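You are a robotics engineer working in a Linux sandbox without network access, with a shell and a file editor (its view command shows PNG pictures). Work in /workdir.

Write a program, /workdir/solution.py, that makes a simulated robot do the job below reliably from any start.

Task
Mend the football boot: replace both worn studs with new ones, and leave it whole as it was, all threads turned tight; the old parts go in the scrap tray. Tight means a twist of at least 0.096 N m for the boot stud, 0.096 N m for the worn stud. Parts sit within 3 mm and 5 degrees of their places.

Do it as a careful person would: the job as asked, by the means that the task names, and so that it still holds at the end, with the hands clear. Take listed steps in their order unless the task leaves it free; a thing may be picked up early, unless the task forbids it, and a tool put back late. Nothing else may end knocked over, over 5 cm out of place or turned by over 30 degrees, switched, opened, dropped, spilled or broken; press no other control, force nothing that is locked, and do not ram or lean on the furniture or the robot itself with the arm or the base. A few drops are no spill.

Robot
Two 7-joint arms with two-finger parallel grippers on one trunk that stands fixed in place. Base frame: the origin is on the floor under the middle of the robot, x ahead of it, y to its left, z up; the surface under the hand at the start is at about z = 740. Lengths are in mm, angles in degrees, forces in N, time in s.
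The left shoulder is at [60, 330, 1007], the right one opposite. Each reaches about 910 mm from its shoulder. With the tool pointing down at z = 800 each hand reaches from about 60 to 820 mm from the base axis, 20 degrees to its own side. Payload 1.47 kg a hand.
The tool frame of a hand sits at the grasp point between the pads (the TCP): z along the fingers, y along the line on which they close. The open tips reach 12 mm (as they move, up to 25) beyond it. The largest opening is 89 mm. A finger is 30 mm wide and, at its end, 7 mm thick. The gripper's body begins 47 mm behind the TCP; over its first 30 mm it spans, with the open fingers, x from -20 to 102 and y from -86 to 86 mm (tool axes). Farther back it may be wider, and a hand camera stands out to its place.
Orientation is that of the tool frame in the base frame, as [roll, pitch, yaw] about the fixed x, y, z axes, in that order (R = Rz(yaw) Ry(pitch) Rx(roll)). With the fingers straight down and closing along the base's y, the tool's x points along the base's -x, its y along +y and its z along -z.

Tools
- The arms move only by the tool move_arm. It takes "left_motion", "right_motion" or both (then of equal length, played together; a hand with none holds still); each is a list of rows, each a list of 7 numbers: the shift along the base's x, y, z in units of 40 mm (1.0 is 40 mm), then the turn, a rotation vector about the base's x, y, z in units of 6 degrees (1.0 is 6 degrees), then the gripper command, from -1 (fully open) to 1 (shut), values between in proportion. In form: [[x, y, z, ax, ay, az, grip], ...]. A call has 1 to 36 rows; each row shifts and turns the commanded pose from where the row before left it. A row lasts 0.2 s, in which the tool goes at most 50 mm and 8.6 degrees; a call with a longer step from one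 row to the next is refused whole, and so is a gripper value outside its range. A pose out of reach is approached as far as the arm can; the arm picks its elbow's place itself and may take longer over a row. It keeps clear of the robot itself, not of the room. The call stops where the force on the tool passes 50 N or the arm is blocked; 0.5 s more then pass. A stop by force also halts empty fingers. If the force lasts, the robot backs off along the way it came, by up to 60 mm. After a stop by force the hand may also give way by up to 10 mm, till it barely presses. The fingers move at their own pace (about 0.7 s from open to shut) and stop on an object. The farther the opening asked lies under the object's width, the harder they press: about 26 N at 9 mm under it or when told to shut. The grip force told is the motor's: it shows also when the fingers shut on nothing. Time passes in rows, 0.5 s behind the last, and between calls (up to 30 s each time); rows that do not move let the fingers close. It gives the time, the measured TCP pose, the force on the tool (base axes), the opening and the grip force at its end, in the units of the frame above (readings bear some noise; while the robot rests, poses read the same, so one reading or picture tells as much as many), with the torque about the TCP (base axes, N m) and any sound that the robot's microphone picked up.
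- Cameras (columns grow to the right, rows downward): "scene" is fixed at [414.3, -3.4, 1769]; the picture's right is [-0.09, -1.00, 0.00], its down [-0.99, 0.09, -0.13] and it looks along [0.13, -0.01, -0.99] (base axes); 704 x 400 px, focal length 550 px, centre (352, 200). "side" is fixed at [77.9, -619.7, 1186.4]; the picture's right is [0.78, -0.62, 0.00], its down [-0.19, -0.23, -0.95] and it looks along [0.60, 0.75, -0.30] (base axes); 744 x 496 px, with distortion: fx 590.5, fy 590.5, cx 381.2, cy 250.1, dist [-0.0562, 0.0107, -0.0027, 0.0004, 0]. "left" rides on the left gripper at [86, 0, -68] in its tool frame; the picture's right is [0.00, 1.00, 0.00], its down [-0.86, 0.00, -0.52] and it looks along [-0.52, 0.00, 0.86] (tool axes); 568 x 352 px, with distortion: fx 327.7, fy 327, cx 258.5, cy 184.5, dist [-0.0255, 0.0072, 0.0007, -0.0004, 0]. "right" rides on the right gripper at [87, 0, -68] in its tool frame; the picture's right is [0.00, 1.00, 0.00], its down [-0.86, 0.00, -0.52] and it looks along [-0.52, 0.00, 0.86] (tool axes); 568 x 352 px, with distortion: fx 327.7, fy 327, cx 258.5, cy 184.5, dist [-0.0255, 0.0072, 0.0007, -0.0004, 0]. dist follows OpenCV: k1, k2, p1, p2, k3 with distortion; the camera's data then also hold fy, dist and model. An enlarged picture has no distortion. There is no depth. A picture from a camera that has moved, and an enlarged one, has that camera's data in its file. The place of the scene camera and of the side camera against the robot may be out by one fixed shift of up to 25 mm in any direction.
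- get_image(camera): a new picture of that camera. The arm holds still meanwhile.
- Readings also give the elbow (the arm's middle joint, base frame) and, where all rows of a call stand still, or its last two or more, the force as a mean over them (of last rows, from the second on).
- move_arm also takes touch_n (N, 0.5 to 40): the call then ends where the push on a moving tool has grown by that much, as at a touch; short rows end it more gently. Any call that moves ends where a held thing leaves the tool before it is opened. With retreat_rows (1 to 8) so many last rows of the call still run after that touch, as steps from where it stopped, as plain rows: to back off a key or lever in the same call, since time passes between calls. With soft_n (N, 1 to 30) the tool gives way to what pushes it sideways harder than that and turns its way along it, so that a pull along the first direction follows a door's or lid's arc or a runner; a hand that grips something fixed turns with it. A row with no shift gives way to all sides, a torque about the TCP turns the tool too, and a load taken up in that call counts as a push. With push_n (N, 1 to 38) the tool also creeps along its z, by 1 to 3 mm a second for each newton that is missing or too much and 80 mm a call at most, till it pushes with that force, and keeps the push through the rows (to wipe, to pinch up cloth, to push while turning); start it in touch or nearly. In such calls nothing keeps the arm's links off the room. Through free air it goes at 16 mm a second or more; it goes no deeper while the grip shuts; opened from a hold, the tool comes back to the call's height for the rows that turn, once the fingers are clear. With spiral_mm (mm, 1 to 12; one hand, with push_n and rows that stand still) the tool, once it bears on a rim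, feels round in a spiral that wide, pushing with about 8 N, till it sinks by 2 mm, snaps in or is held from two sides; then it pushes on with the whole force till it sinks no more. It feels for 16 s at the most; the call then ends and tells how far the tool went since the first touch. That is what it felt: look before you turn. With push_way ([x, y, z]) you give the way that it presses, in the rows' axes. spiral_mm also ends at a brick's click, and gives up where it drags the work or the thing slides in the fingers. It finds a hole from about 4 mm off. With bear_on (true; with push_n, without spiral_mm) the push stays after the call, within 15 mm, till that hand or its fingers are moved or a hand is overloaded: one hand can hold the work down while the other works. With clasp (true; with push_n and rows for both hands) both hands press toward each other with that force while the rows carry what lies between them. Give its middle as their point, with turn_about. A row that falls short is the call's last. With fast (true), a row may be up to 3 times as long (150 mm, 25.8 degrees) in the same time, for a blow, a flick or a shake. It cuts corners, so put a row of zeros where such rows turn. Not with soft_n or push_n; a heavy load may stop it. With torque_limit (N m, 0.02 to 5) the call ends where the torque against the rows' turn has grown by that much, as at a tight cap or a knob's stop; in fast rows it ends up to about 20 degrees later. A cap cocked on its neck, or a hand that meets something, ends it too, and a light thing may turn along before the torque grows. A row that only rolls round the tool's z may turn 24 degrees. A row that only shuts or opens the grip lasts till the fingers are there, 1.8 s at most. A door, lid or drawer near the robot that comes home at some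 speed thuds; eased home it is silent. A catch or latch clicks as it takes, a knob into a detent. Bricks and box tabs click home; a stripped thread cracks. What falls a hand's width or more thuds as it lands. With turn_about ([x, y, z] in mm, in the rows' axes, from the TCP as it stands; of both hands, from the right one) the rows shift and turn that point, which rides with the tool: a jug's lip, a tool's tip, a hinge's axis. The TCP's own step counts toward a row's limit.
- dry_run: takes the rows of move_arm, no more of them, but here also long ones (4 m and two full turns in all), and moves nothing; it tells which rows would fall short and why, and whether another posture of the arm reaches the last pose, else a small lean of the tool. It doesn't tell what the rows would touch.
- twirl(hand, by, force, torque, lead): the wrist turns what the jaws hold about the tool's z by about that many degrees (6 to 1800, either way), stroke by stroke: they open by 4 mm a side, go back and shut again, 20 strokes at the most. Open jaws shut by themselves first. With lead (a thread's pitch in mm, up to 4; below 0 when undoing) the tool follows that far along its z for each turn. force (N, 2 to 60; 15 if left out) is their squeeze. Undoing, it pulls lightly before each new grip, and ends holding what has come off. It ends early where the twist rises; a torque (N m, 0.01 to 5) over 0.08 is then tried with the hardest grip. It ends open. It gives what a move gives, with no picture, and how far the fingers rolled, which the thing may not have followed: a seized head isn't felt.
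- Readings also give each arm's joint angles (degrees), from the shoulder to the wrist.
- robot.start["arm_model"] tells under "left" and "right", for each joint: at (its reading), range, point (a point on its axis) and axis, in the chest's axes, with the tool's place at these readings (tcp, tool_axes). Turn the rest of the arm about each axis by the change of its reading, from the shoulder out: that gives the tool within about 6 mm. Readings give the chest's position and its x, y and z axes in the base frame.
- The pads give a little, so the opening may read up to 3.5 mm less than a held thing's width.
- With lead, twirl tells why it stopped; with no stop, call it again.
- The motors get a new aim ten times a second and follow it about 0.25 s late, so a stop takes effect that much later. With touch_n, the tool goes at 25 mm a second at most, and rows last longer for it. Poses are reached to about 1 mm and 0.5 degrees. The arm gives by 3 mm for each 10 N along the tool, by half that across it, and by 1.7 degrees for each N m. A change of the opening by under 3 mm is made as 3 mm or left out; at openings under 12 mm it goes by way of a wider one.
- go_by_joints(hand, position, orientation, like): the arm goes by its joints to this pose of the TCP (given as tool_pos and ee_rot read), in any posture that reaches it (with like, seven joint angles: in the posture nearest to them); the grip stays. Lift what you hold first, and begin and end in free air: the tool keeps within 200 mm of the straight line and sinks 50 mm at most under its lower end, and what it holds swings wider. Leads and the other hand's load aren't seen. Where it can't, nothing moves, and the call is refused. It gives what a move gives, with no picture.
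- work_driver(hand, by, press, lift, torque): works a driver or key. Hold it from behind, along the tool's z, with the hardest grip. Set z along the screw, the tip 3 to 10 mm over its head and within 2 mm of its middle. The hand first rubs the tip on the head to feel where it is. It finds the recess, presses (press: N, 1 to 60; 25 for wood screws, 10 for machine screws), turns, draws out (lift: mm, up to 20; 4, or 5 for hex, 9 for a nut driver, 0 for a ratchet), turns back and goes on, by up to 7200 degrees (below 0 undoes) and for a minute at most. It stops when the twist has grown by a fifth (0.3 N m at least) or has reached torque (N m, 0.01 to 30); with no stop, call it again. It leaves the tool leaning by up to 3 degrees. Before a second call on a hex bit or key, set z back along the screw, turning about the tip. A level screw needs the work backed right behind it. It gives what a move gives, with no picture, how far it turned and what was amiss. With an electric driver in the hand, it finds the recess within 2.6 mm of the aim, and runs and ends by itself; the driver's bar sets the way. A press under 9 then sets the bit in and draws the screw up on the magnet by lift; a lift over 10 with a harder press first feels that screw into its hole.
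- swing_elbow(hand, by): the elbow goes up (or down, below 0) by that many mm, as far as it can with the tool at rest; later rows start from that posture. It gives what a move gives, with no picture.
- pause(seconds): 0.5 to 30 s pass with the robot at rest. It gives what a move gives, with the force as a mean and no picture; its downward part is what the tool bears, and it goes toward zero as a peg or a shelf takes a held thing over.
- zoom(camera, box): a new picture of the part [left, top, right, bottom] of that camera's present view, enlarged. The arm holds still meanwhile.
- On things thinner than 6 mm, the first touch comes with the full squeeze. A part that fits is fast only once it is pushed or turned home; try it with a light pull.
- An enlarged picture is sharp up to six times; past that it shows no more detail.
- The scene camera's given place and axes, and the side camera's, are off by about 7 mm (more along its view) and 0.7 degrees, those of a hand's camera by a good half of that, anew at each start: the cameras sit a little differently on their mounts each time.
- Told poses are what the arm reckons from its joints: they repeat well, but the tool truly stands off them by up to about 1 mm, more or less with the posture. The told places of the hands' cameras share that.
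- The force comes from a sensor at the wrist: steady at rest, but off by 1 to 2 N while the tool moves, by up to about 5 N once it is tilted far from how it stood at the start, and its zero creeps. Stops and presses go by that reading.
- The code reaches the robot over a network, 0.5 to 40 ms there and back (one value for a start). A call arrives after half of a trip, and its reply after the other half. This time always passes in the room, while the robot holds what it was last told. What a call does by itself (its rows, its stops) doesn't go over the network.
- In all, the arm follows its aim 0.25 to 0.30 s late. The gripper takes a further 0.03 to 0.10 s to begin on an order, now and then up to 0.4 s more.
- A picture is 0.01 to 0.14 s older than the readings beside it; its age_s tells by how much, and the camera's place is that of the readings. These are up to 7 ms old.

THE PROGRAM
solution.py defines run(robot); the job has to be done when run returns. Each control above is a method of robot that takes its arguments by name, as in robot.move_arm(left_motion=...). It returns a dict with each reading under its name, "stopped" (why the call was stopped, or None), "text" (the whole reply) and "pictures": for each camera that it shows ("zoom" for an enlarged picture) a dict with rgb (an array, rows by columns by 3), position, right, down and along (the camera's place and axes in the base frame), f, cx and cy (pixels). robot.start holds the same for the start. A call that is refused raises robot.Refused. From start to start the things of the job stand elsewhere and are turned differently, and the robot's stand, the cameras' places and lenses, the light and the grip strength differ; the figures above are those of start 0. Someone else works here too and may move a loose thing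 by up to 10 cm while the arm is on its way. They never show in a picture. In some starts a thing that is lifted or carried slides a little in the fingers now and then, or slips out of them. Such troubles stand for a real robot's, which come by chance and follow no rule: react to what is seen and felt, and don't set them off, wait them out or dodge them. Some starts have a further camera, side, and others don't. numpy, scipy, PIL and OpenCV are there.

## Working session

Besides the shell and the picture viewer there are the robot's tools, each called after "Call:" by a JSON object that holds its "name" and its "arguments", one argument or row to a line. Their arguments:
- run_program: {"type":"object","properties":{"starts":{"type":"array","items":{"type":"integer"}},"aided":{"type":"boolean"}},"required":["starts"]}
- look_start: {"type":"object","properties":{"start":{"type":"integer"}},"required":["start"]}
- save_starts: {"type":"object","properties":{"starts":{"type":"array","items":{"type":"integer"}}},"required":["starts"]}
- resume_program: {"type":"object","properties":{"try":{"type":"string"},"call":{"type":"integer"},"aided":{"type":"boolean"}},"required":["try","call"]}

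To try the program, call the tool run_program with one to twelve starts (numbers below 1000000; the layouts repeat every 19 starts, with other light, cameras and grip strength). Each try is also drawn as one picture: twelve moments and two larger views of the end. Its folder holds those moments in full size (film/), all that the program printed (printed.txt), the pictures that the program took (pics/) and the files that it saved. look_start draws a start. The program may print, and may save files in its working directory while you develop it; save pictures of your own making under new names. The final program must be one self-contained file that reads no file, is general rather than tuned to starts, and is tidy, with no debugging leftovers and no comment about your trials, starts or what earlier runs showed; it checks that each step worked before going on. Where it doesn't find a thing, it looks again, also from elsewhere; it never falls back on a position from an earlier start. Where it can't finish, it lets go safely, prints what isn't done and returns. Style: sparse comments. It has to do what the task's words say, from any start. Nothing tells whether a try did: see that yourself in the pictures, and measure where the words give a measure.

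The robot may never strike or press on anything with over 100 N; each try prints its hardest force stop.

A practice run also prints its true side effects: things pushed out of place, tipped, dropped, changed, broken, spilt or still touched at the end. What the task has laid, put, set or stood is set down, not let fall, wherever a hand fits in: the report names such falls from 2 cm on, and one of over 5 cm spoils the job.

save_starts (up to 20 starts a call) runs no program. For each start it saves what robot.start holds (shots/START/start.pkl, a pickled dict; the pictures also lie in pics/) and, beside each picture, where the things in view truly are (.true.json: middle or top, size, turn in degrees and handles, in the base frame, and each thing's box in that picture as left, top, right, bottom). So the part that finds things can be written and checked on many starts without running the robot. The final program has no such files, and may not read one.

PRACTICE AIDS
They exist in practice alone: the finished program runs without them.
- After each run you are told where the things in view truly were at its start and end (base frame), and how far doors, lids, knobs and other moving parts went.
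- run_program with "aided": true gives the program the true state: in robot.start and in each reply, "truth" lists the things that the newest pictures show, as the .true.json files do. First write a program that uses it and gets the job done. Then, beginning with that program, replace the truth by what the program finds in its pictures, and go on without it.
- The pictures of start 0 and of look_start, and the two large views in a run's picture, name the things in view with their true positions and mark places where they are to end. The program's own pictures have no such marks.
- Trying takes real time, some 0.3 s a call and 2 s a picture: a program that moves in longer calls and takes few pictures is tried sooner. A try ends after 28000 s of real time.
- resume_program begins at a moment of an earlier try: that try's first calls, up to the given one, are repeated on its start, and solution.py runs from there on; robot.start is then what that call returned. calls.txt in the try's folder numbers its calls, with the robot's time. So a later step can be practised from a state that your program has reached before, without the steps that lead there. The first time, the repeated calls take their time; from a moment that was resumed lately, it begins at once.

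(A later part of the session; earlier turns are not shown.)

```bash
cd /workdir && wc -l src/*.py && cat src/p5.py
```

```text
  120 src/dev.py
  118 src/p1.py
  238 src/p2.py
   34 src/p2b.py
  108 src/p3.py
  146 src/p4.py
  224 src/p5.py
  165 src/p6.py
  508 src/p7.py
 1661 total
# ---------------------------------------------------------------- arms and hands

class Arm:
    """Kinematics of one arm. Postures keep the third joint at zero, which holds the elbow up and inboard."""

    def __init__(self, model, chest):
        self.rest, self.limits = np.array(model["at"]), np.array(model["range"])
        self.points, self.axes = chest @ model["point"], unit(np.array(model["axis"]) @ chest.R.T)
        self.tool = chest @ Pose(np.array(model["tcp"]), square_up(model["tool_axes"]))

    def outward(self, point):
        return unit(at_height(point - self.points[0], 0))

    def forward(self, joints):
        frame, points, axes = Pose(np.zeros(3), np.eye(3)), [], []
        for point, axis, R in zip(self.points, self.axes, turn(self.axes * (joints - self.rest)[:, None])):
            points.append(frame @ point)
            axes.append(frame.R @ axis)
            frame = frame @ Pose(point - R @ point, R)
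        return frame @ self.tool, np.array(points), np.array(axes)

    def solve(self, goal):
        """Joint angles for a tool pose, the limits aside; None if it is out of reach."""
        outward = self.outward(goal @ [0, 0, -250])
        lean = np.degrees(np.arctan2(goal.axis @ outward, -goal.axis[2]))
        bend = (25, 0, 125, 180, 70) if goal.is_level else (0, 0, 110, 0, max(70 - 1.4 * lean, 25))
        joints = np.array([heading(outward) * np.sign(self.axes[0, 2]), *bend, 0])
        tool, _, axes = self.forward(joints)
        joints[6] = rotvec_of(turn(swing(goal.axis, tool.axis)) @ goal.R @ tool.R.T) @ axes[6]
        misses = [np.inf] * 4
        while len(misses) < 34:
            tool, points, axes = self.forward(joints)
            error = np.r_[goal.p - tool.p, 300 * np.radians(rotvec_of(goal.R @ tool.R.T))]
            misses.append(np.linalg.norm(error))
            if misses[-1] < 0.3:
                return (joints + 180) % 360 - 180
            if misses[-1] > 0.9 * misses[-4]:
                break
            jacobian = np.vstack([np.cross(axes, tool.p - points).T, 300 * axes.T]) * [1, 1, 0, 1, 1, 1, 1]
            step = np.linalg.solve(jacobian.T @ jacobian + 100 * np.eye(7), jacobian.T @ error)
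            joints = joints + np.degrees(step) * min(1, 0.4 / np.abs(step).max())
        return None

    def allows(self, joints):
        """Within the limits, and with the wrist bent well away from straight."""
        return (joints is not None and joints[5] > 12
                and (joints > self.limits[:, 0] + 5).all() and (joints < self.limits[:, 1] - 5).all())

    def within_reach(self, pose, most=12):
        """The pose, leant about the fingertips as little as the arm's length demands; None if that is too much."""
        outward = self.outward(pose.p)
        for lean in range(most + 1):
            leant = pose.turned(np.cross(outward, UP) * lean, pose @ [0, 0, FINGER_TIP])
            if self.solve(leant.moved(outward * 6)) is not None:
                return leant
        return None

    def drawn_back(self, pose, z):
        """The pose drawn back to at least this height, and then set upright."""
        way = UP if pose.is_level else -pose.axis
        raised = pose.moved(way * max(0, z - pose.p[2]) / way[2])
        lean = swing(pose.axis, -UP)
        upright = raised.turned(lean, raised.p).moved(at_height(pose.axis, 0) * -75)
        return self.within_reach(raised), self.within_reach(upright if np.linalg.norm(lean) > 13 else raised)


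def looking_down(x, y, z, yaw):
    """The tool pointing down, with its camera looking toward the given heading."""
    return Pose(np.array([x, y, z], float), spin(yaw) @ TOOL_DOWN)


class Hand:
    def __init__(self, robot, side):
        start = robot.start
        self.robot, self.side = robot, side
        self.sign = 1 if side == "left" else -1
        chest = Pose(np.array(start["chest position"]), square_up(start["chest axes"]))
        self.arm = Arm(start["arm_model"][side], chest)
        self.note(start)
        self.aim, self.grip, self.wood = self.pose, -1.0, 0.0
        self.held = self.taken_at = None
        self.lens = start["pictures"][side]
        self.mount = self.pose.inverse @ camera_of(self.lens)

    def own_side(self, x, y, z, yaw):
        """A pose looking down, given for the left hand and mirrored for the right."""
        return looking_down(x, y * self.sign, z, yaw * self.sign)

    def note(self, reply):
        rot = Rotation.from_euler("xyz", reply[f"{self.side}_ee_rot"], degrees=True)
        self.pose = Pose(np.array(reply[f"{self.side}_tool_pos"], float), rot.as_matrix())
        self.joints = np.array(reply[f"{self.side}_joint angles"], float)
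        self.gap = reply[f"{self.side}_finger_gap"]
        self.lift_force = reply[f"{self.side}_contact_force"][2]
        self.rolled = reply.get("fingers rolled", 0)

    def call(self, control, **arguments):
        """Run a control of the robot; returns why it stopped early, or an empty string."""
        try:
            reply = getattr(self.robot, control)(**arguments)
        except self.robot.Refused as refusal:
            self.aim = self.pose
            raise Setback(f"{control} was refused: {refusal}") from None
        self.note(reply)
        stopped = reply["stopped"] or ""
        if stopped or control == "twirl" or distance(self.aim.p, self.pose.p) > 1.5 or self.aim.angle_to(self.pose) > 1:
            self.aim = self.pose
        if self.held and self.gap < 9:
            self.held = None
            self.open_to(30)
            raise Setback(f"a stud slipped from the {self.side} hand")
        return stopped

    def play(self, row, count=1, **options):
        rows = [[*map(float, row), float(self.grip)]] * count
        return self.call("move_arm", **{f"{self.side}_motion": rows}, **options)

    def move(self, goal, speed=120, **options):
        """Go straight to a pose; returns why the move stopped early, or an empty string."""
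        shift, twist = goal.p - self.aim.p, rotvec_of(goal.R @ self.aim.R.T)
        count = int(np.ceil(max(np.linalg.norm(shift) / (speed * 0.2), np.linalg.norm(twist) / 6, 1)))
        for done in range(0, count, 36):
            rows = min(36, count - done)
            self.aim = self.aim.turned(twist * rows / count, self.aim.p).moved(shift * rows / count)
            stopped = self.play(np.r_[shift / 40, twist / 6] / count, rows, **options)
            if stopped:
                return stopped
        return ""

    def go(self, goal, speed=120, **options):
        if distance(goal.p, self.aim.p) > 0.8 or goal.angle_to(self.aim) > 0.4:
            stopped = self.move(goal, speed, **options)
            if stopped or distance(goal.p, self.pose.p) > 8:
                raise Setback(f"the {self.side} hand did not arrive: {stopped or 'it fell short'}")

    def open_to(self, gap):
        self.held, self.grip = None, max(-1, 1 - 2 * gap / FULL_GAP)
        self.play(np.zeros(6))

    def shut(self):
        self.grip = 1
        self.play(np.zeros(6))

    def outline(self):
        points = hand_points(self.gap)
        return np.vstack([points, self.held.pose @ self.held.shape.points[::4]]) if self.held else points

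    def room(self, joints, points, boxes):
        """The clearance of the hand and the wrist in a posture."""
        tool, centres, _ = self.arm.forward(joints)
        return min(clearance(tool @ points, boxes), clearance(centres[5], boxes) - 50)

    def route(self, goal, boxes):
        """A free way to the goal: straight moves out, postures to cross by, and straight moves in."""
        points = self.outline()
        for z, (back, up) in itertools.product((TABLE_Z + 90, SOLE_Z + 110, SOLE_Z + 170),
                                               ((0, 0), (0, 50), (110, 0), (110, 70))):
            out, back_in = (self.arm.drawn_back(pose, max(z, SOLE_Z + 110) if pose.is_level else z)
                            for pose in (self.pose, goal))
            if not all(out + back_in):
                continue
            stops = [(pose, self.arm.solve(pose)) for pose in (out[1], back_in[1])]
            stops[0][1][6] += 360 * round((self.joints[6] - stops[0][1][6]) / 360) * (not self.pose.is_level)
            needed = min(15, min(clearance(pose @ points, boxes) for pose in out + back_in) - 1)
            if back or up:
                halfway = self.arm.forward((stops[0][1] + stops[1][1]) / 2)[0]
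                halfway = halfway.moved(UP * up - self.arm.outward(halfway.p) * back)
                stops.insert(1, (halfway, self.arm.solve(halfway)))
            if (needed > 3 and all(self.arm.allows(joints) for _, joints in stops[1:])
                    and all(self.is_free(a, b, points, boxes, needed) for (_, a), (_, b) in zip(stops, stops[1:]))):
                return out, stops[1:], back_in[0]
        raise Setback(f"the {self.side} hand has no free way")

    def is_free(self, a, b, points, boxes, needed):
        path = np.linspace(a, b, int(np.abs(b - a)[:6].max() / 2 + abs(b - a)[6] / 8) + 3)
        track = np.array([self.arm.forward(q)[0].p for q in path])
        swerve = np.linalg.norm(track - np.linspace(track[0], track[-1], len(track)), axis=1).max()
        return (swerve < 170 and track[:, 2].min() > min(track[0, 2], track[-1, 2]) - 35
                and all(self.room(q, points, boxes) > needed for q in path))

    def travel(self, goal, scene):
        if goal is None:
            raise Setback(f"the {self.side} hand does not reach that far")
        if distance(goal.p, self.pose.p) < (110 if goal.is_level else 15) and goal.angle_to(self.pose) < 20:
            return self.go(goal)
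        out, stops, above = self.route(goal, scene.obstacles())
        for pose in out:
            self.go(pose)
        for pose, joints in stops:
            self.aim = pose
            stopped = self.call("go_by_joints", hand=self.side, position=pose.p.tolist(), like=joints.tolist(),
                                orientation=Rotation.from_matrix(pose.R).as_euler("xyz", degrees=True).tolist())
            if stopped:
                raise Setback(f"the {self.side} hand did not arrive: {stopped}")
        self.go(above)
        self.go(goal, 80)

    def snap(self, point=None, size=0):
        """A view from the hand's camera: all of it, or enlarged so that it spans size around a point."""
        camera = self.pose @ self.mount
        middle = half = np.array(self.lens["rgb"].shape[1::-1]) / 2
        if point is not None:
            wide = View(self.lens, camera)
            half = middle * np.clip(size / 2 * wide.scale_at(point) / middle[1], 1 / 6, 1)
            middle = np.clip(wide.project(point), half, 2 * middle - half)
        box = [int(round(v)) for v in (*(middle - half), *(middle + half))]
        view = View(self.robot.zoom(camera=self.side, box=box)["pictures"]["zoom"], camera, self.wood)
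        for side in (-1, 1):
            view = view.without(self.pose @ ((FINGER + [0, self.gap / 2, 0]) * [1, side, 1]))
        return view

    def look_at_grip(self):
        """Measure how the stud sits between the fingers."""
        view = self.snap(self.pose @ self.held.middle, 50)
        view.camera = self.mount
        grip, shifts = self.held.pose, ((0, 0, 0), (-3, 0, 0), (3, 0, 0), (0, 0, 3), (0, 0, 6))
        guesses = [Pose(grip.p, grip.R @ spin(roll)).turned([0, tilt, 0], self.held.middle).moved(shift)
                   for roll, tilt, shift in itertools.product((0, 30), (0, -12, 12), shifts)]
        pose, match = max((refine([view], self.held.shape, guess, (1.2, 0.3, 1.2), (1.5, 4, 1.5)) for guess in guesses),
                          key=lambda fit: fit[1])
        if match > 0.3:
            self.held.pose = pose
```

```bash
cd /workdir && cat src/p1.py src/p6.py
```

```text
"""Replace the two worn studs of a football boot. Lengths are in mm, angles in degrees."""
import copy
import itertools
from contextlib import suppress
from dataclasses import dataclass, field
from functools import cached_property

import cv2
import numpy as np
from scipy.spatial.transform import Rotation

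UP = np.array([0.0, 0.0, 1.0])
TOOL_DOWN = np.diag([-1.0, 1.0, -1.0])

TABLE_Z = 740.0
SOLE_Z = TABLE_Z + 146
SEAT_Z = TABLE_Z + 152.4
PLATE_Z = TABLE_Z + 11
BLOCK_Z = TABLE_Z + 18
TRAY_FLOOR_Z = TABLE_Z + 4
TRAY_RIM_Z = TABLE_Z + 25

SOLE_OUTLINE = np.array([(1, -133), (18, -131), (32, -118), (42, -95), (47, -58), (42, -18), (31, 21), (32, 84),
                         (28, 112), (14, 132), (-10, 132), (-23, 120), (-30, 98), (-36, 32), (-44, -23), (-44, -51),
                         (-37, -89), (-26, -116), (-14, -130)])
SOCKETS = np.array([(-21.5, 97), (21.5, 97), (-31, -28), (31, -28), (-24, -84), (32, -84)])
TRAY_HALF = np.array([60, 50])
BLOCK_HALF = np.array([60, 30])
CARD_HALF_WIDTH = 212
CARD_LEAN = 30

SHANK = 4.8
HEX_HEIGHT = 8.0
PITCH = 0.8
FULL_GAP = 88.9
FINGER_TIP = 25.0
FINGER_HALF = 15.0


class Setback(Exception):
    """A step did not go as planned; the scene has to be looked at anew."""


# ---------------------------------------------------------------- geometry

def turn(rotvec):
    return Rotation.from_rotvec(np.radians(rotvec)).as_matrix()


def spin(angle):
    return turn(np.multiply.outer(angle, UP))


def rotvec_of(matrix):
    return np.degrees(Rotation.from_matrix(matrix).as_rotvec())


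def square_up(axes):
    return Rotation.from_matrix(np.array(axes, float).T).as_matrix()


def unit(v):
    return v / np.maximum(np.linalg.norm(v, axis=-1, keepdims=True), 1e-9)


def distance(a, b):
    return float(np.linalg.norm(np.subtract(a, b)))


def heading(v):
    return np.degrees(np.arctan2(v[1], v[0]))


def angle_between(a, b):
    return np.degrees(np.arccos(np.clip(unit(a) @ unit(b), -1, 1)))


def swing(a, b):
    """The shortest rotation vector that takes direction a to direction b."""
    return unit(np.cross(a, b)) * angle_between(a, b)


def at_height(p, z):
    return np.array([p[0], p[1], z], float)


@dataclass(eq=False)
class Pose:
    p: np.ndarray
    R: np.ndarray

    def __matmul__(self, other):
        if isinstance(other, Pose):
            return Pose(self.p + self.R @ other.p, self.R @ other.R)
        return np.asarray(other, float) @ self.R.T + self.p

    @property
    def inverse(self):
        return Pose(-self.R.T @ self.p, self.R.T)

    @property
    def axis(self):
        return self.R[:, 2]

    @property
    def is_level(self):
        return self.axis[2] > -0.5

    def moved(self, shift):
        return Pose(self.p + shift, self.R)

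    def turned(self, rotvec, about):
        return Pose(about + turn(rotvec) @ (self.p - about), turn(rotvec) @ self.R)

    def angle_to(self, other):
        return np.linalg.norm(rotvec_of(other.R @ self.R.T))


# ---------------------------------------------------------------- choosing grasps

HOVER = 28


@dataclass
class Grasp:
    tool: Pose
    gap: float
    cost: float
    fits: bool = False


def is_workable(hand, pose, points, boxes, needed):
    if pose is None or clearance(pose @ points, boxes) < needed:
        return False
    joints = hand.arm.solve(pose)
    return hand.arm.allows(joints) and hand.room(joints, points, boxes) >= needed


def standoff(hand, tool, lift=35):
    return hand.arm.within_reach(tool.moved(-tool.axis * lift))


def socket_lookouts(hand, tool):
    """Two poses near the one for setting a stud in, from which the camera sees the socket past either finger."""
    tilt = angle_between(tool.axis, -UP)
    above = tool.moved(UP * HOVER - at_height(tool.axis, 0) * np.interp(tilt, (50, 110), (40, 70)))
    aside = at_height(tool.R[:, 1], 0) * np.interp(tilt, (20, 90), (36, 70))
    return [hand.arm.within_reach(above.moved(aside * side)) for side in (-1, 1)]


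def lookouts_on(point, hands, scene, yaws, distances):
    """Hands and poses from which a point is in plain sight, looking toward these headings from these distances."""
    boxes = scene.obstacles(without=point)
    for yaw, ahead, hand in itertools.product(yaws, distances, hands):
        pose = hand.arm.within_reach(looking_down(*(point - spin(yaw)[:, 0] * ahead)[:2], SOLE_Z + 130, yaw))
        if (is_workable(hand, pose, hand_points(30), boxes, 25) and pose.p[0] > 330
                and -220 < pose.p[1] * hand.sign < 420 and abs(pose.p[1] - scene.boot.p[1]) < 470
                and clearance(sight_line(point, (pose @ hand.mount).p), boxes) > 6):
            yield hand, pose


def plan_insertion(hand, scene, grip, socket, spare=0.7):
    """The cost and tool pose for standing a stud, held at grip, on the mouth of a socket; None if there is no way."""
    if grip.axis[0] < -0.45 or abs(grip.axis[1]) > 0.3:
        return None
    mouth = socket + UP * SHANK
    boxes, points = scene.obstacles(without=mouth + UP * 4), hand_points(17, 30)
    sideways = np.cross(hand.arm.outward(mouth), UP)
    options = []
    for tilt, roll in itertools.product(either_way(3, 6), range(0, 360, 15)):
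        tool = Pose(mouth, spin(roll)).turned(sideways * tilt, socket) @ grip.inverse
        aslant = angle_between(at_height(tool.axis, 0), hand.arm.outward(mouth))
        # A level tool points past the arm's plane, so that the wrist rolls up over it as it swings level.
        joints = hand.arm.solve(tool) if 17 < aslant < 50 or not tool.is_level else None
        if hand.arm.allows(joints):
            strain = abs(aslant - 28) / 30 if tool.is_level else abs(joints[4]) / 60 + abs(joints[6]) / 300
            options.append((0.4 * abs(tilt) + strain + min(tool.angle_to(hand.pose), 60) / 60, tool))
    for cost, tool in sorted(options, key=lambda option: option[0]):
        if (is_workable(hand, tool, points, boxes, spare) and is_workable(hand, tool.moved(UP * 8), points, boxes, 5)
                and hand.arm.solve(tool.moved(hand.arm.outward(mouth) * 8 + UP * 12)) is not None):
            a, b = socket_lookouts(hand, tool)
            if (is_workable(hand, a, points, boxes, 7) and is_workable(hand, b, points, boxes, 7)
                    and clearance(a.moved((b.p - a.p) / 2) @ points, boxes) > 5):
                return cost, tool
    return None


def closing_lines(stud):
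    """Ways to close on a stud: the line, the point to close on, the width there and an extra cost."""
    axis = stud.pose.axis
    if abs(axis[2]) > 0.93:
        # The fingers settle best on a stud where its corners show.
        return [(unit(at_height(stud.pose.R @ spin(a)[:, 0], 0)), stud.middle, 19.6 if a % 60 else 17, 2 * bool(a % 60))
                for a in range(0, 360, 15)]
    across = unit(np.cross(UP, axis))
    return [(spin(a) @ across, stud.pose @ (UP * 6), 24, 8 if a % 90 else 4) if a % 180 else
            (spin(a) @ across, stud.middle, 19.6, 0) for a in range(0, 360, 30)]


def either_way(*values):
    return [0, *(sign * value for value in values for sign in (-1, 1))]


def grasp_options(hand, scene, stud):
    floor, rise = scene.floor_under(stud.middle), stud.pose.axis[2]
    depths, least = ((4.5,), 2) if rise > 0.93 else ((7, 4.5), 3) if rise > 0.5 else ((7,), 3)
    for (closing, centre, width, extra), lean, offset in itertools.product(
            closing_lines(stud), either_way(3, 6, 9, 12, 18, 24, 30, 36, 42, 48, 56), either_way(4, 7, 9, 10, 11)):
        down = turn(closing * lean) @ -UP
        R = np.column_stack([np.cross(closing, down), closing, down])
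        dip = FINGER_HALF * abs(R[2, 0]) + offset * R[2, 0]
        room = (centre[2] - floor - 1.1 - dip) / -down[2]
        for depth in {min(depth, room) for depth in depths if room >= least}:
            tool = Pose(centre - R @ [offset, 0, FINGER_TIP - depth], R)
            cost = extra + abs(lean) / 15 + 0.3 * (depths[0] - depth) + 0.1 * abs(offset)
            cost += min(tool.angle_to(hand.pose), 120) / 120 + 2 * scene.failures_near(tool)
            yield Grasp(tool, width + 12, cost)
            yield Grasp(tool, width + 6, cost + 1)


def plan_grasp(hand, scene, stud, socket=None):
    """The best grasp on a stud; if a socket is given, grasps from which it can be set in there are preferred."""
    if distance(hand.arm.points[0], stud.middle) > 930:
        return None
    boxes, best, insertions = scene.obstacles(without=stud.middle), None, {}
    for grasp in sorted(grasp_options(hand, scene, stud), key=lambda option: option.cost):
        if best and grasp.cost > best.cost:
            break
        grip = grasp.tool.inverse @ stud.pose
        points = hand_points(grasp.gap - 6, grasp.gap)
        pad = grip.inverse @ (FINGER[FINGER[:, 2] > 10] * [1, 0, 1])
        overhang = -pad[:, 2].min()
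        may_fit = socket is not None and overhang < 2.4 and abs(grip.axis[1]) < 0.3
        if socket is not None and not may_fit and best and grasp.cost + 10 > best.cost:
            continue
        if not (is_workable(hand, grasp.tool, points, boxes, 0.8)
                and hand.arm.solve(grasp.tool.moved(hand.arm.outward(grasp.tool.p) * 6)) is not None
                and all(is_workable(hand, standoff(hand, grasp.tool, lift), points, boxes, 1.5)
                        for lift in (6, 35, 80, 130))):
            continue
        grasp.cost += 0.6 * max(0, 5 - clearance(grasp.tool.moved(-grasp.tool.axis * 5) @ points, boxes))
        if may_fit:
            key = tuple(np.round(np.r_[grip.p / 2, grip.axis * 20]))
            if key not in insertions:
                insertions[key] = plan_insertion(hand, scene, grip, socket, spare=2)
            grasp.fits = insertions[key] is not None
        if socket is not None:
            grasp.cost += insertions[key][0] if grasp.fits else 10
        if best is None or grasp.cost < best.cost:
            best = grasp
    return best


def plan_turning_grasp(hand, scene, stud):
    """A grasp along the axis of a stud on the boot, as nearly upright as the arm can make it."""
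    boxes, options = scene.obstacles(without=stud.middle), []
    for angle in range(0, 360, 60):
        upright = looking_down(*stud.pose.p + UP * (FINGER_TIP + 2.2), heading(stud.pose.R[:, 0]) + 90 + angle)
        tool = hand.arm.within_reach(upright, 5)
        if tool and all(is_workable(hand, pose, hand_points(30), boxes, 0.3) for pose in (tool, standoff(hand, tool))):
            cost = round(tool.angle_to(upright)) + 3 * scene.failures_near(tool)
            options.append(Grasp(tool, 29, cost + min(tool.angle_to(hand.pose), 120) / 150))
    return min(options, key=lambda grasp: grasp.cost, default=None)


def plan_set_down(hand, scene, spots, floor):
    """A tool pose that rests the held stud on one of the spots, leaning as it did when it was taken."""
    rest = hand.taken_at
    if (rest @ hand.held.pose).axis[2] < -0.8:
        # A stud that stood on its tip is leant so far that it comes to lie.
        rest = rest.turned(rest.R[:, 1] * 40, rest.p)
    stud, lowest = rest @ hand.held.pose, (rest @ hand.outline())[:, 2].min()
    boxes, points, options = scene.obstacles(), hand_points(hand.gap, hand.gap + 12), []
    for (rank, spot), yaw in itertools.product(enumerate(spots), range(0, 360, 20)):
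        tool = rest.turned(UP * yaw, stud.p).moved(at_height(spot - stud.p, floor - lowest))
        away = 1 - (spin(yaw) @ stud.axis)[1] * hand.sign
        options.append((rank + 0.8 * away + tool.angle_to(hand.pose) / 360, tool))
    for needed, (_, tool) in itertools.product((10, 4), sorted(options, key=lambda option: option[0])):
        if all(is_workable(hand, standoff(hand, tool, lift), points, boxes, needed) for lift in (16, 40, 90, 150)):
            return hand.arm.within_reach(tool)
    return None
```

```bash
cd /workdir && cat src/p7.py
```

```text
# ---------------------------------------------------------------- the job

# Places to look from, for the left hand (x, y, z, heading of the view); the right hand's are mirrored.
LOOKOUTS = [(450, 170, 1100, 0), (620, 270, 1000, -90), (580, 170, 1050, 180), (560, 230, 1050, 60),
            (640, 120, 1050, -60)]
PARKED = (470, 290, 1090, 20)
TIGHT = 0.2
GOOD_MATCH = 0.45
PATIENCE = 10


class Job:
    def __init__(self, robot):
        self.robot = robot
        self.hands = self.left, self.right = Hand(robot, "left"), Hand(robot, "right")
        self.scene = Scene()
        self.sockets, self.tight = [], set()
        self.last_grasp = None

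    def park(self, hand):
        hand.travel(hand.own_side(*PARKED), self.scene)

    def park_both(self):
        for hand in self.hands:
            self.park(hand)

    def bring(self, hand, pose):
        """Take one hand to a pose, with the other out of its way."""
        self.park(self.left if hand is self.right else self.right)
        hand.travel(pose, self.scene)

    def nearest_first(self, point):
        return sorted(self.hands, key=lambda hand: distance(hand.arm.points[0], point))

    # ------------------------------------------------------------ looking

    def calibrate(self, hand):
        """Find how the camera really sits on the hand, from its fingers seen against the bare table."""
        for x, y, yaw in ((385, 180, -90), (400, 100, -90), (450, 200, 180)):
            hand.open_to(FULL_GAP)
            self.bring(hand, hand.own_side(x, y, TABLE_Z + 90, yaw))
            view = hand.snap(hand.pose @ [0, 0, 12], 85)
            view.camera = hand.mount
            mount, contrast = fit_mount(view)
            if contrast > 0.45:
                hand.mount = mount
                return hand.open_to(30)
        raise Setback(f"the {hand.side} camera does not see its fingers")

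    def survey(self):
        """Locate the boot, the tray, the block and the card."""
        views, scene = [], self.scene
        for lookout in LOOKOUTS:
            for hand in self.hands:
                self.bring(hand, hand.own_side(*lookout))
                view = hand.snap()
                if not np.any(hand.wood):
                    hand.wood = view.wood = wood_colour(view.rgb[:120])
                views.append(view)
            boot = find_boot(views)
            beside = [view.without(boot_hull(boot)) for view in views] if boot else None
            tray = boot and find_tray(beside)
            if tray:
                break
        else:
            raise Setback("the boot or the scrap tray is not to be seen")
        block = find_block(beside)
        scene.boot, scene.loose = boot, []
        scene.tray = self.look_closely(self.nearest_first(tray.p)[0], TRAY, tray) or tray
        scene.block = block and (self.look_closely(self.nearest_first(block.p)[0], BLOCK, block) or block)
        self.look_at_card()
        if scene.card is None:
            self.park_both()
            self.look_at_card()

    def look_at_card(self):
        """The boot hides the card from the hands' cameras, so it is placed against the boot as seen from overhead."""
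        picture = self.robot.get_image(camera="scene")["pictures"]["scene"]
        view = View(picture, camera_of(picture), wood_colour(picture["rgb"][80:320, 120:580]))
        boot = find_boot([view])
        card = boot and find_card(view, boot)
        if card:
            self.scene.card = card.moved(self.scene.boot.p - boot.p)

    def look_closely(self, hand, shape, rough):
        """The pose of an oblong thing on the table, from its edges in an enlarged view; None if they do not show."""
        near = at_height(rough.p, TABLE_Z + 12)
        stances = [(spin(yaw), 0) for yaw in range(0, 180, 3)]
        pose, match = search(hand.snap(near, 180), shape, near, stances, 30, (0.05, 0.05, 1.5))[0]
        return Pose(at_height(pose.p, 0), pose.R) if match > GOOD_MATCH else None

    def look_in_tray(self, hand):
        """Locate the tray from above, and note the worn studs that lie in it."""
        scene = self.scene
        for first in (-60, -120, 30):
            yaws = (first + np.array([0, 30, -30, 90, -90])) * hand.sign
            lookouts = lookouts_on(at_height(scene.tray.p, TRAY_RIM_Z + 10), [hand], scene, yaws, (40, 110))
            self.bring(*next(lookouts, (hand, hand.own_side(*LOOKOUTS[0]))))
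            rough = find_tray([hand.snap().without(boot_hull(scene.boot))])
            tray, before = rough and self.look_closely(hand, TRAY, rough), scene.tray
            scene.tray = tray or rough or before
            if tray and distance(tray.p, before.p) < 25:
                scene.scrap = []
                scene.scrap = self.spot(hand, WORN_STUD, 2, scene.in_tray)
                return
        raise Setback("the tray is not where it was")

    def views_of_sole(self):
        """Bring one hand after the other to places from which the whole sole is seen."""
        x, y, _ = self.scene.boot.p
        for (back, aside, yaw), hand in itertools.product(((35, 70, 0), (30, 130, -35)), self.hands):
            pose = hand.arm.within_reach(hand.own_side(x - back, y * hand.sign + aside, SOLE_Z + 170, yaw), 25)
            if is_workable(hand, pose, hand.outline(), self.scene.fixtures(), 10):
                self.bring(hand, pose)
                yield hand

    def find_worn_sockets(self):
        for hand in self.views_of_sole():
            view = hand.snap(at_height(self.scene.boot.p, SOLE_Z), 220)
            shares = [share_of(view, brown, self.scene.socket(k) + UP * 8, 5) for k in range(len(SOCKETS))]
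            order = np.argsort(shares)
            if shares[order[-2]] > max(0.3, 2 * shares[order[-3]]):
                self.sockets = sorted(order[-2:], key=lambda k: -self.scene.socket(k)[0])
                return
        raise Setback("two worn studs are not to be seen")

    def look_at_socket(self, hand, k):
        """The stud that stands in a socket, or None if it is empty."""
        socket = self.scene.socket(k)
        view = hand.snap(socket + UP * 8, 60)
        shape = WORN_STUD if share_of(view, brown, socket + UP * 9, 9) > 0.3 else NEW_STUD
        stances = upright_stances(SEAT_Z, SEAT_Z + SHANK / 2, SEAT_Z + SHANK)
        pose, match = search(view, shape, socket + UP * 8, stances, 12)[0]
        _, emptiness = find_mouth(view, socket)
        if max(match, emptiness) < GOOD_MATCH:
            raise Setback("a socket is not where it was")
        return Stud(shape, pose) if match > emptiness else None

    def inspect_sockets(self):
        fitted = {k: Stud(NEW_STUD, Pose(self.scene.socket(k), np.eye(3))) for k in range(len(SOCKETS))}
        self.scene.fitted = fitted
        for hand in self.views_of_sole():
            with suppress(Setback):
                return fitted.update({k: self.look_at_socket(hand, k) for k in self.sockets if k not in self.tight})
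        raise Setback("the sockets are not to be seen")

    def identify(self, hand, shape, places, known=None):
        """The stud at one of the (point, floor) places on a line of sight, or None. Earlier views have their say."""
        def support(fit):
            return fit[1] + sum(max(Stud(shape, fit[0]).fit_in(other, 6)[1], 0.3) for other in earlier)

        view = hand.snap(places[0][0], 60)
        earlier, radius = (known.views[-2:], 20) if known else ([], 12)
        fits = [known.fit_in(view, radius)] if known else []
        for point, floor in places:
            fits += search(view, shape, point, resting_stances(shape, floor), radius)
        fits = [fit for fit in fits if fit[1] > GOOD_MATCH]
        if not fits:
            return None
        stud = Stud(shape, max(fits, key=support)[0], [*earlier, view])
        is_silver = share_of(view, silver, stud.middle, 9) > 0.05
        is_brown = share_of(view, brown, stud.middle) > 0.5 and not is_silver
        return stud if (is_brown if shape is WORN_STUD else is_silver) else None

    def look_again(self, hand, stud):
        floors = {self.scene.floor_under(stud.middle + [x, y, 20]) for x in (-12, 0, 12) for y in (-12, 0, 12)}
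        sight = stud.middle - (hand.pose @ hand.mount).p
        places = [(stud.middle + sight * (floor + 9 - stud.middle[2]) / sight[2], floor) for floor in floors]
        return self.identify(hand, stud.shape, places, stud)

    def confirm(self, stud):
        """The stud as it proves to lie when seen from another side too; None if it does not show from there."""
        yaws = heading(stud.middle - stud.views[-1].camera.p) + np.array([90, -90, 135, -135, 180, 45, -45])
        lookouts = lookouts_on(stud.middle, self.nearest_first(stud.middle), self.scene, yaws, (110, 10, 200))
        lookouts = list(itertools.islice(lookouts, 0, 7, 3))
        for hand, pose in lookouts:
            self.bring(hand, pose)
            again = self.look_again(hand, stud)
            if again:
                return again
        return None if lookouts else stud

    def spot(self, hand, shape, wanted, within):
        """What look like loose studs of a kind from where the hand is, other than those already known."""
        view, studs, tried = hand.snap(), [], 0
        for pixel in find_specks(view, brown if shape is WORN_STUD else silver, TABLE_Z + 9):
            places = [(point, floor) for point, floor in self.scene.resting_places(view, pixel) if within(point)]
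            if places and tried < 6 and len(studs) < wanted:
                tried += 1
                stud = self.identify(hand, shape, places)
                if stud and all(distance(stud.middle, other.middle) > 12 for other in studs):
                    studs.append(stud)
        return studs

    def find_loose(self, shape, wanted):
        """Batches of loose studs of a kind, looked for from one place after another."""
        hands, found = self.hands if shape is WORN_STUD else self.hands[::-1], []
        for (turn_no, lookout), hand in itertools.product(enumerate(LOOKOUTS), hands):
            self.bring(hand, hand.own_side(*lookout))
            for stud in map(self.confirm, self.spot(hand, shape, wanted - len(found), self.scene.in_work_area)):
                if stud and clearance(stud.middle, self.scene.obstacles()) > 2:
                    self.scene.loose.append(stud)
                    found.append(stud)
            if len(found) >= wanted or turn_no and found:
                yield found
                found = []

    # ------------------------------------------------------------ handling

    def approach(self, hand, stud, plan, look):
        """Put the open fingers around a stud, looking at it again from just above."""
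        seen = False
        for _ in range(5):
            grasp = plan()
            if grasp is None:
                raise Setback("there is no room to grasp the stud")
            above, self.last_grasp = standoff(hand, grasp.tool), grasp.tool
            hand.open_to(grasp.gap)
            if seen and distance(above.p, hand.pose.p) < 12 and above.angle_to(hand.pose) < 12:
                hand.go(standoff(hand, grasp.tool, 22), 40)
                stopped = hand.move(grasp.tool, 20, touch_n=6)
                if stopped and distance(hand.pose.p, grasp.tool.p) > 2.5:
                    hand.move(above, 60)
                    raise Setback("the fingers met something on the way down")
                return
            self.bring(hand, above)
            again = look()
            if again is None:
                raise Setback("the stud is no longer where it was")
            stud.pose, stud.views, seen = again.pose, again.views, True
        raise Setback("the stud looks different from every side")

    def close_on(self, hand, stud):
        hand.shut()
        if not 13 < hand.gap < 26:
            raise Setback(f"the fingers closed to {hand.gap:.0f} mm, not on a stud")
        grip = hand.pose.inverse @ stud.pose
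        hand.held = Stud(stud.shape, grip.moved([0, -(grip @ (UP * HEX_HEIGHT / 2))[1], 0]))
        hand.taken_at = hand.pose
        self.scene.loose = [other for other in self.scene.loose if other is not stud]
        self.scene.fitted = {k: None if other is stud else other for k, other in self.scene.fitted.items()}

    def lift(self, hand, turns_back=0):
        """Lift the stud just taken. One that has caught a thread is turned back, step by step, until it is free."""
        start = hand.pose
        if hand.move(start.moved(UP * 10), 15, touch_n=9) or hand.pose.p[2] < start.p[2] + 5:
            if not turns_back:
                raise Setback("the stud does not come up")
            hand.go(hand.pose.turned(UP * 12, hand.pose @ hand.held.middle), touch_n=8)
            return self.lift(hand, turns_back - 1)
        hand.go(standoff(hand, hand.pose, 25), 60)
        hand.look_at_grip()

    def pick_loose(self, hand, stud, socket=None):
        self.approach(hand, stud, lambda: plan_grasp(hand, self.scene, stud, socket),
                      lambda: self.look_again(hand, stud))
        self.close_on(hand, stud)
        self.lift(hand)

    def set_down(self, hand, tool):
        hand.travel(standoff(hand, tool, 30), self.scene)
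        hand.look_at_grip()
        hand.go(tool.moved(UP * 10), 40, touch_n=6)
        if not hand.move(tool.moved(UP * -8), 10, touch_n=4):
            raise Setback("the stud found nothing to rest on")
        self.release(hand)

    def release(self, hand):
        hand.open_to(max(hand.gap, 17) + 13)
        hand.go(hand.arm.within_reach(hand.pose.moved(UP * 30)), 50)

    def put_on_table(self, hand):
        """Lay the held stud on bare table where both hands can get at it."""
        spots = [np.array([x, y * hand.sign, TABLE_Z]) for x in (450, 410, 490) for y in (60, 0, 120, -60, 180)]
        obstacles = self.scene.obstacles()[1:]
        tool = plan_set_down(hand, self.scene, [s for s in spots if clearance(s + UP * 10, obstacles) > 60], TABLE_Z)
        if tool is None:
            raise Setback("there is no free place on the table")
        self.set_down(hand, tool)

    def tray_pose(self, hand):
        spots = self.scene.tray @ [(x, y, TRAY_FLOOR_Z) for y in (0, -14, 14) for x in (-24, 24)]
        free = [spot for spot in spots if all(distance(spot, stud.middle) > 25 for stud in self.scene.scrap)]
        return plan_set_down(hand, self.scene, free, TRAY_FLOOR_Z)

    def scrap(self, hand):
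        """Set the held stud down in the tray, or else where the other hand can take it over."""
        if self.tray_pose(hand):
            self.look_in_tray(hand)
        tool = self.tray_pose(hand)
        if tool is None:
            return self.put_on_table(hand)
        self.set_down(hand, tool)
        self.look_in_tray(hand)

    def locate_mouth(self, hand, tool, near):
        """Triangulate the mouth of a socket from either side of the pose in which the held stud is to go in."""
        views, lookouts = [], sorted(socket_lookouts(hand, tool), key=lambda pose: distance(pose.p, hand.pose.p))
        hand.travel(lookouts[0], self.scene)
        for lookout in lookouts:
            hand.go(lookout, 80)
            views.append(hand.snap(near, 60))
            near, match = find_mouth(views[-1], near)
            if match < GOOD_MATCH:
                raise Setback("the empty socket is not where it was")
        return refine(views, SOCKET, Pose(near, np.eye(3)), (2, 2, 2), (0.1, 0.1, 0.1))[0].p

    def thread_takes(self, hand, tool):
        """Touch down with the held stud; if a light pull then meets resistance, it stands in the thread's mouth."""
        hand.go(tool.moved(UP * 5), 30, touch_n=5)
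        hand.play(np.zeros(6), 3)
        unloaded = hand.lift_force
        hand.move(tool.moved(UP * -4), 6, touch_n=2.5)
        down = hand.pose
        for pull in (1.2, *[0.65] * 6):
            if hand.lift_force < unloaded - pull:
                hand.move(down.moved(UP * -0.4))
                return True
            hand.move(hand.aim.moved(UP * 0.8))
            if hand.pose.p[2] > down.p[2] + 1.3:
                break
        hand.go(hand.pose.moved(UP * 5), 30)
        return False

    def insert(self, hand, k):
        """Stand the held stud in the mouth of a socket and let go of it."""
        socket, seen_for = self.scene.socket(k), None
        for _ in range(6):
            plan = plan_insertion(hand, self.scene, hand.held.pose, socket)
            if plan is None:
                return self.put_on_table(hand)
            tool = plan[1]
            if seen_for is None or seen_for.angle_to(tool) > 20:
                error, seen_for = self.locate_mouth(hand, tool, socket) - socket, tool
                hand.go(tool.moved(error + UP * HOVER), 60)
                hand.look_at_grip()
                continue
            hand.go(tool.moved(error + UP * HOVER), 60)
            for offset in [(0, 0), (0, 0), *ring(6, 2.4)]:
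                if self.thread_takes(hand, tool.moved(error + [*offset, 0])):
                    return self.release(hand)
            hand.go(tool.moved(error + UP * HOVER), 60)
            seen_for = None
        raise Setback("the stud does not find its socket")

    def reach_for_turning(self, k):
        stud = self.scene.fitted[k]
        plans = [(plan_turning_grasp(hand, self.scene, stud), hand) for hand in self.hands]
        plans = [(max(int(grasp.cost), 2), hand) for grasp, hand in plans if grasp]
        if not plans:
            raise Setback("neither hand reaches the stud from above")
        hand = min(plans, key=lambda plan: plan[0])[1]
        self.approach(hand, stud, lambda: plan_turning_grasp(hand, self.scene, stud),
                      lambda: self.look_at_socket(hand, k))
        return hand, stud

    def twirl(self, hand, stud, direction, **options):
        """Turn until the twirl reports an end, but no farther than the thread is long. The fingers stay low."""
        start, advance = hand.aim, 0
        for _ in range(8):
            grip = hand.pose.inverse @ stud.pose
            stopped = hand.call("twirl", hand=hand.side, by=direction * 1080, lead=direction * PITCH, **options)
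            stud.pose = hand.pose @ grip
            hand.grip = 1 - 2 * hand.gap / FULL_GAP
            advance += hand.rolled / 360 * PITCH
            if stopped or abs(advance) > SHANK + 1:
                break
            centred = hand.pose.turned(swing(hand.pose.axis, start.axis), hand.pose.p)
            hand.go(Pose(start.p - UP * max(advance, 0), centred.R), 20)
        return stopped, advance

    def unscrew(self, k):
        hand, stud = self.reach_for_turning(k)
        stopped, _ = self.twirl(hand, stud, -1)
        if "come off" not in stopped:
            raise Setback(f"the stud did not come off: {stopped}")
        self.close_on(hand, stud)
        self.lift(hand)
        return hand

    def tighten(self, k):
        hand, stud = self.reach_for_turning(k)
        stopped, advance = self.twirl(hand, stud, 1, torque=TIGHT)
        hand.open_to(32)
        hand.go(standoff(hand, hand.pose), 60)
        stud = self.scene.fitted[k] = self.look_at_socket(hand, k)
        if stud is None:
            raise Setback("the tightened stud is not to be seen")
        is_tight = "torque asked for" in stopped
        if stud.pose.p[2] > SEAT_Z + 2.5 and not (is_tight and advance > SHANK - 1.2):
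            return self.insert(self.unscrew(k), k)
        if not is_tight:
            raise Setback(f"the stud did not come tight: {stopped}")
        self.tight.add(k)

    def move_over(self, source, target):
        """Take a stud that stands loose in one socket to another."""
        stud, socket = self.scene.fitted[source], self.scene.socket(target)
        plans = [(plan_grasp(hand, self.scene, stud, socket), hand) for hand in self.hands]
        plans = [(grasp.cost, hand) for grasp, hand in plans if grasp and grasp.fits]
        if not plans:
            raise Setback("neither hand reaches both sockets")
        hand = min(plans, key=lambda plan: plan[0])[1]
        self.approach(hand, stud, lambda: plan_grasp(hand, self.scene, stud, socket),
                      lambda: self.look_at_socket(hand, source))
        self.close_on(hand, stud)
        self.lift(hand, turns_back=4)
        self.insert(hand, target)

    def fetch_new(self, empty):
        for studs in self.find_loose(NEW_STUD, len(empty)):
            options = []
            for stud, (rank, k), hand in itertools.product(studs, enumerate(empty), self.hands):
                grasp = plan_grasp(hand, self.scene, stud, self.scene.socket(k))
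                if grasp:
                    options.append((grasp.cost + 3 * rank, hand, stud, k))
            if options:
                _, hand, stud, k = min(options, key=lambda option: option[0])
                self.pick_loose(hand, stud, self.scene.socket(k))
                return self.insert(hand, k)
        raise Setback("no new stud is to be found where a hand can grasp it")

    def fetch_worn(self):
        """Pick up a worn stud that got away and set it down in the tray."""
        for stud, *_ in self.find_loose(WORN_STUD, 1):
            in_tray = self.scene.in_tray(stud.middle)
            hands = [hand for hand in self.nearest_first(self.scene.tray.p) if plan_grasp(hand, self.scene, stud)]
            misses = sum(distance(tool.p, stud.middle) < 40 for tool in self.scene.failed_grasps)
            if hands and not (in_tray and misses > 1):
                self.pick_loose(hands[0], stud)
                return self.scrap(hands[0])
            if in_tray:
                return self.scene.scrap.append(stud)
        raise Setback("no worn stud is to be found where a hand can grasp it")

    # ------------------------------------------------------------ the order of work

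    def next_step(self):
        """Do the next thing that the scene calls for."""
        fitted = self.scene.fitted
        worn = [k for k in self.sockets if fitted[k] and fitted[k].shape is WORN_STUD]
        empty = [k for k in self.sockets if not fitted[k]]
        slack = [k for k in self.sockets if fitted[k] and k not in self.tight]
        if len(worn) + len(self.scene.scrap) < len(self.sockets):
            self.fetch_worn()
        elif worn:
            self.scrap(self.unscrew(worn[-1]))
        elif slack and self.sockets[0] in empty:
            self.move_over(slack[0], self.sockets[0])
        elif slack:
            self.tighten(slack[0])
        else:
            self.fetch_new(empty)

    def let_go(self):
        """Empty both hands without dropping anything."""
        for hand in self.hands:
            if hand.held and not hand.move(hand.pose.moved(UP * 12), 15, touch_n=10):
                self.put_on_table(hand)
            elif hand.grip > 0.45:
                self.release(hand)

    def left_to_do(self):
        return 2 - len(self.scene.scrap), 2 - len(self.tight)

    def get_ready(self):
        self.survey()
        for hand in self.hands:
            self.calibrate(hand)
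        self.survey()
        self.find_worn_sockets()

    def work(self):
        """Take step after step, each from a fresh look, for as long as they lead somewhere."""
        patience, fewest = PATIENCE, sum(self.left_to_do())
        while any(self.left_to_do()) and patience:
            patience, self.last_grasp = patience - 1, None
            try:
                self.let_go()
                if not self.sockets:
                    self.get_ready()
                self.survey()
                self.inspect_sockets()
                self.next_step()
                if not any(self.left_to_do()):
                    self.look_in_tray(self.nearest_first(self.scene.tray.p)[0])
            except Setback as setback:
                print(f"Setback: {setback}")
                self.scene.failed_grasps += [self.last_grasp] if self.last_grasp else []
            if sum(self.left_to_do()) < fewest:
                patience, fewest = PATIENCE, sum(self.left_to_do())

    def withdraw(self):
        for _ in range(3):
            with suppress(Setback):
                self.let_go()
                return self.park_both()


def run(robot):
    job = Job(robot)
    try:
        job.work()
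    finally:
        job.withdraw()
    to_scrap, to_fit = job.left_to_do()
    print(f"Not done: {to_scrap} worn studs to scrap, {to_fit} new studs to fit." if to_scrap or to_fit else
          "Both studs are replaced and tight; the worn ones lie in the tray.")
```

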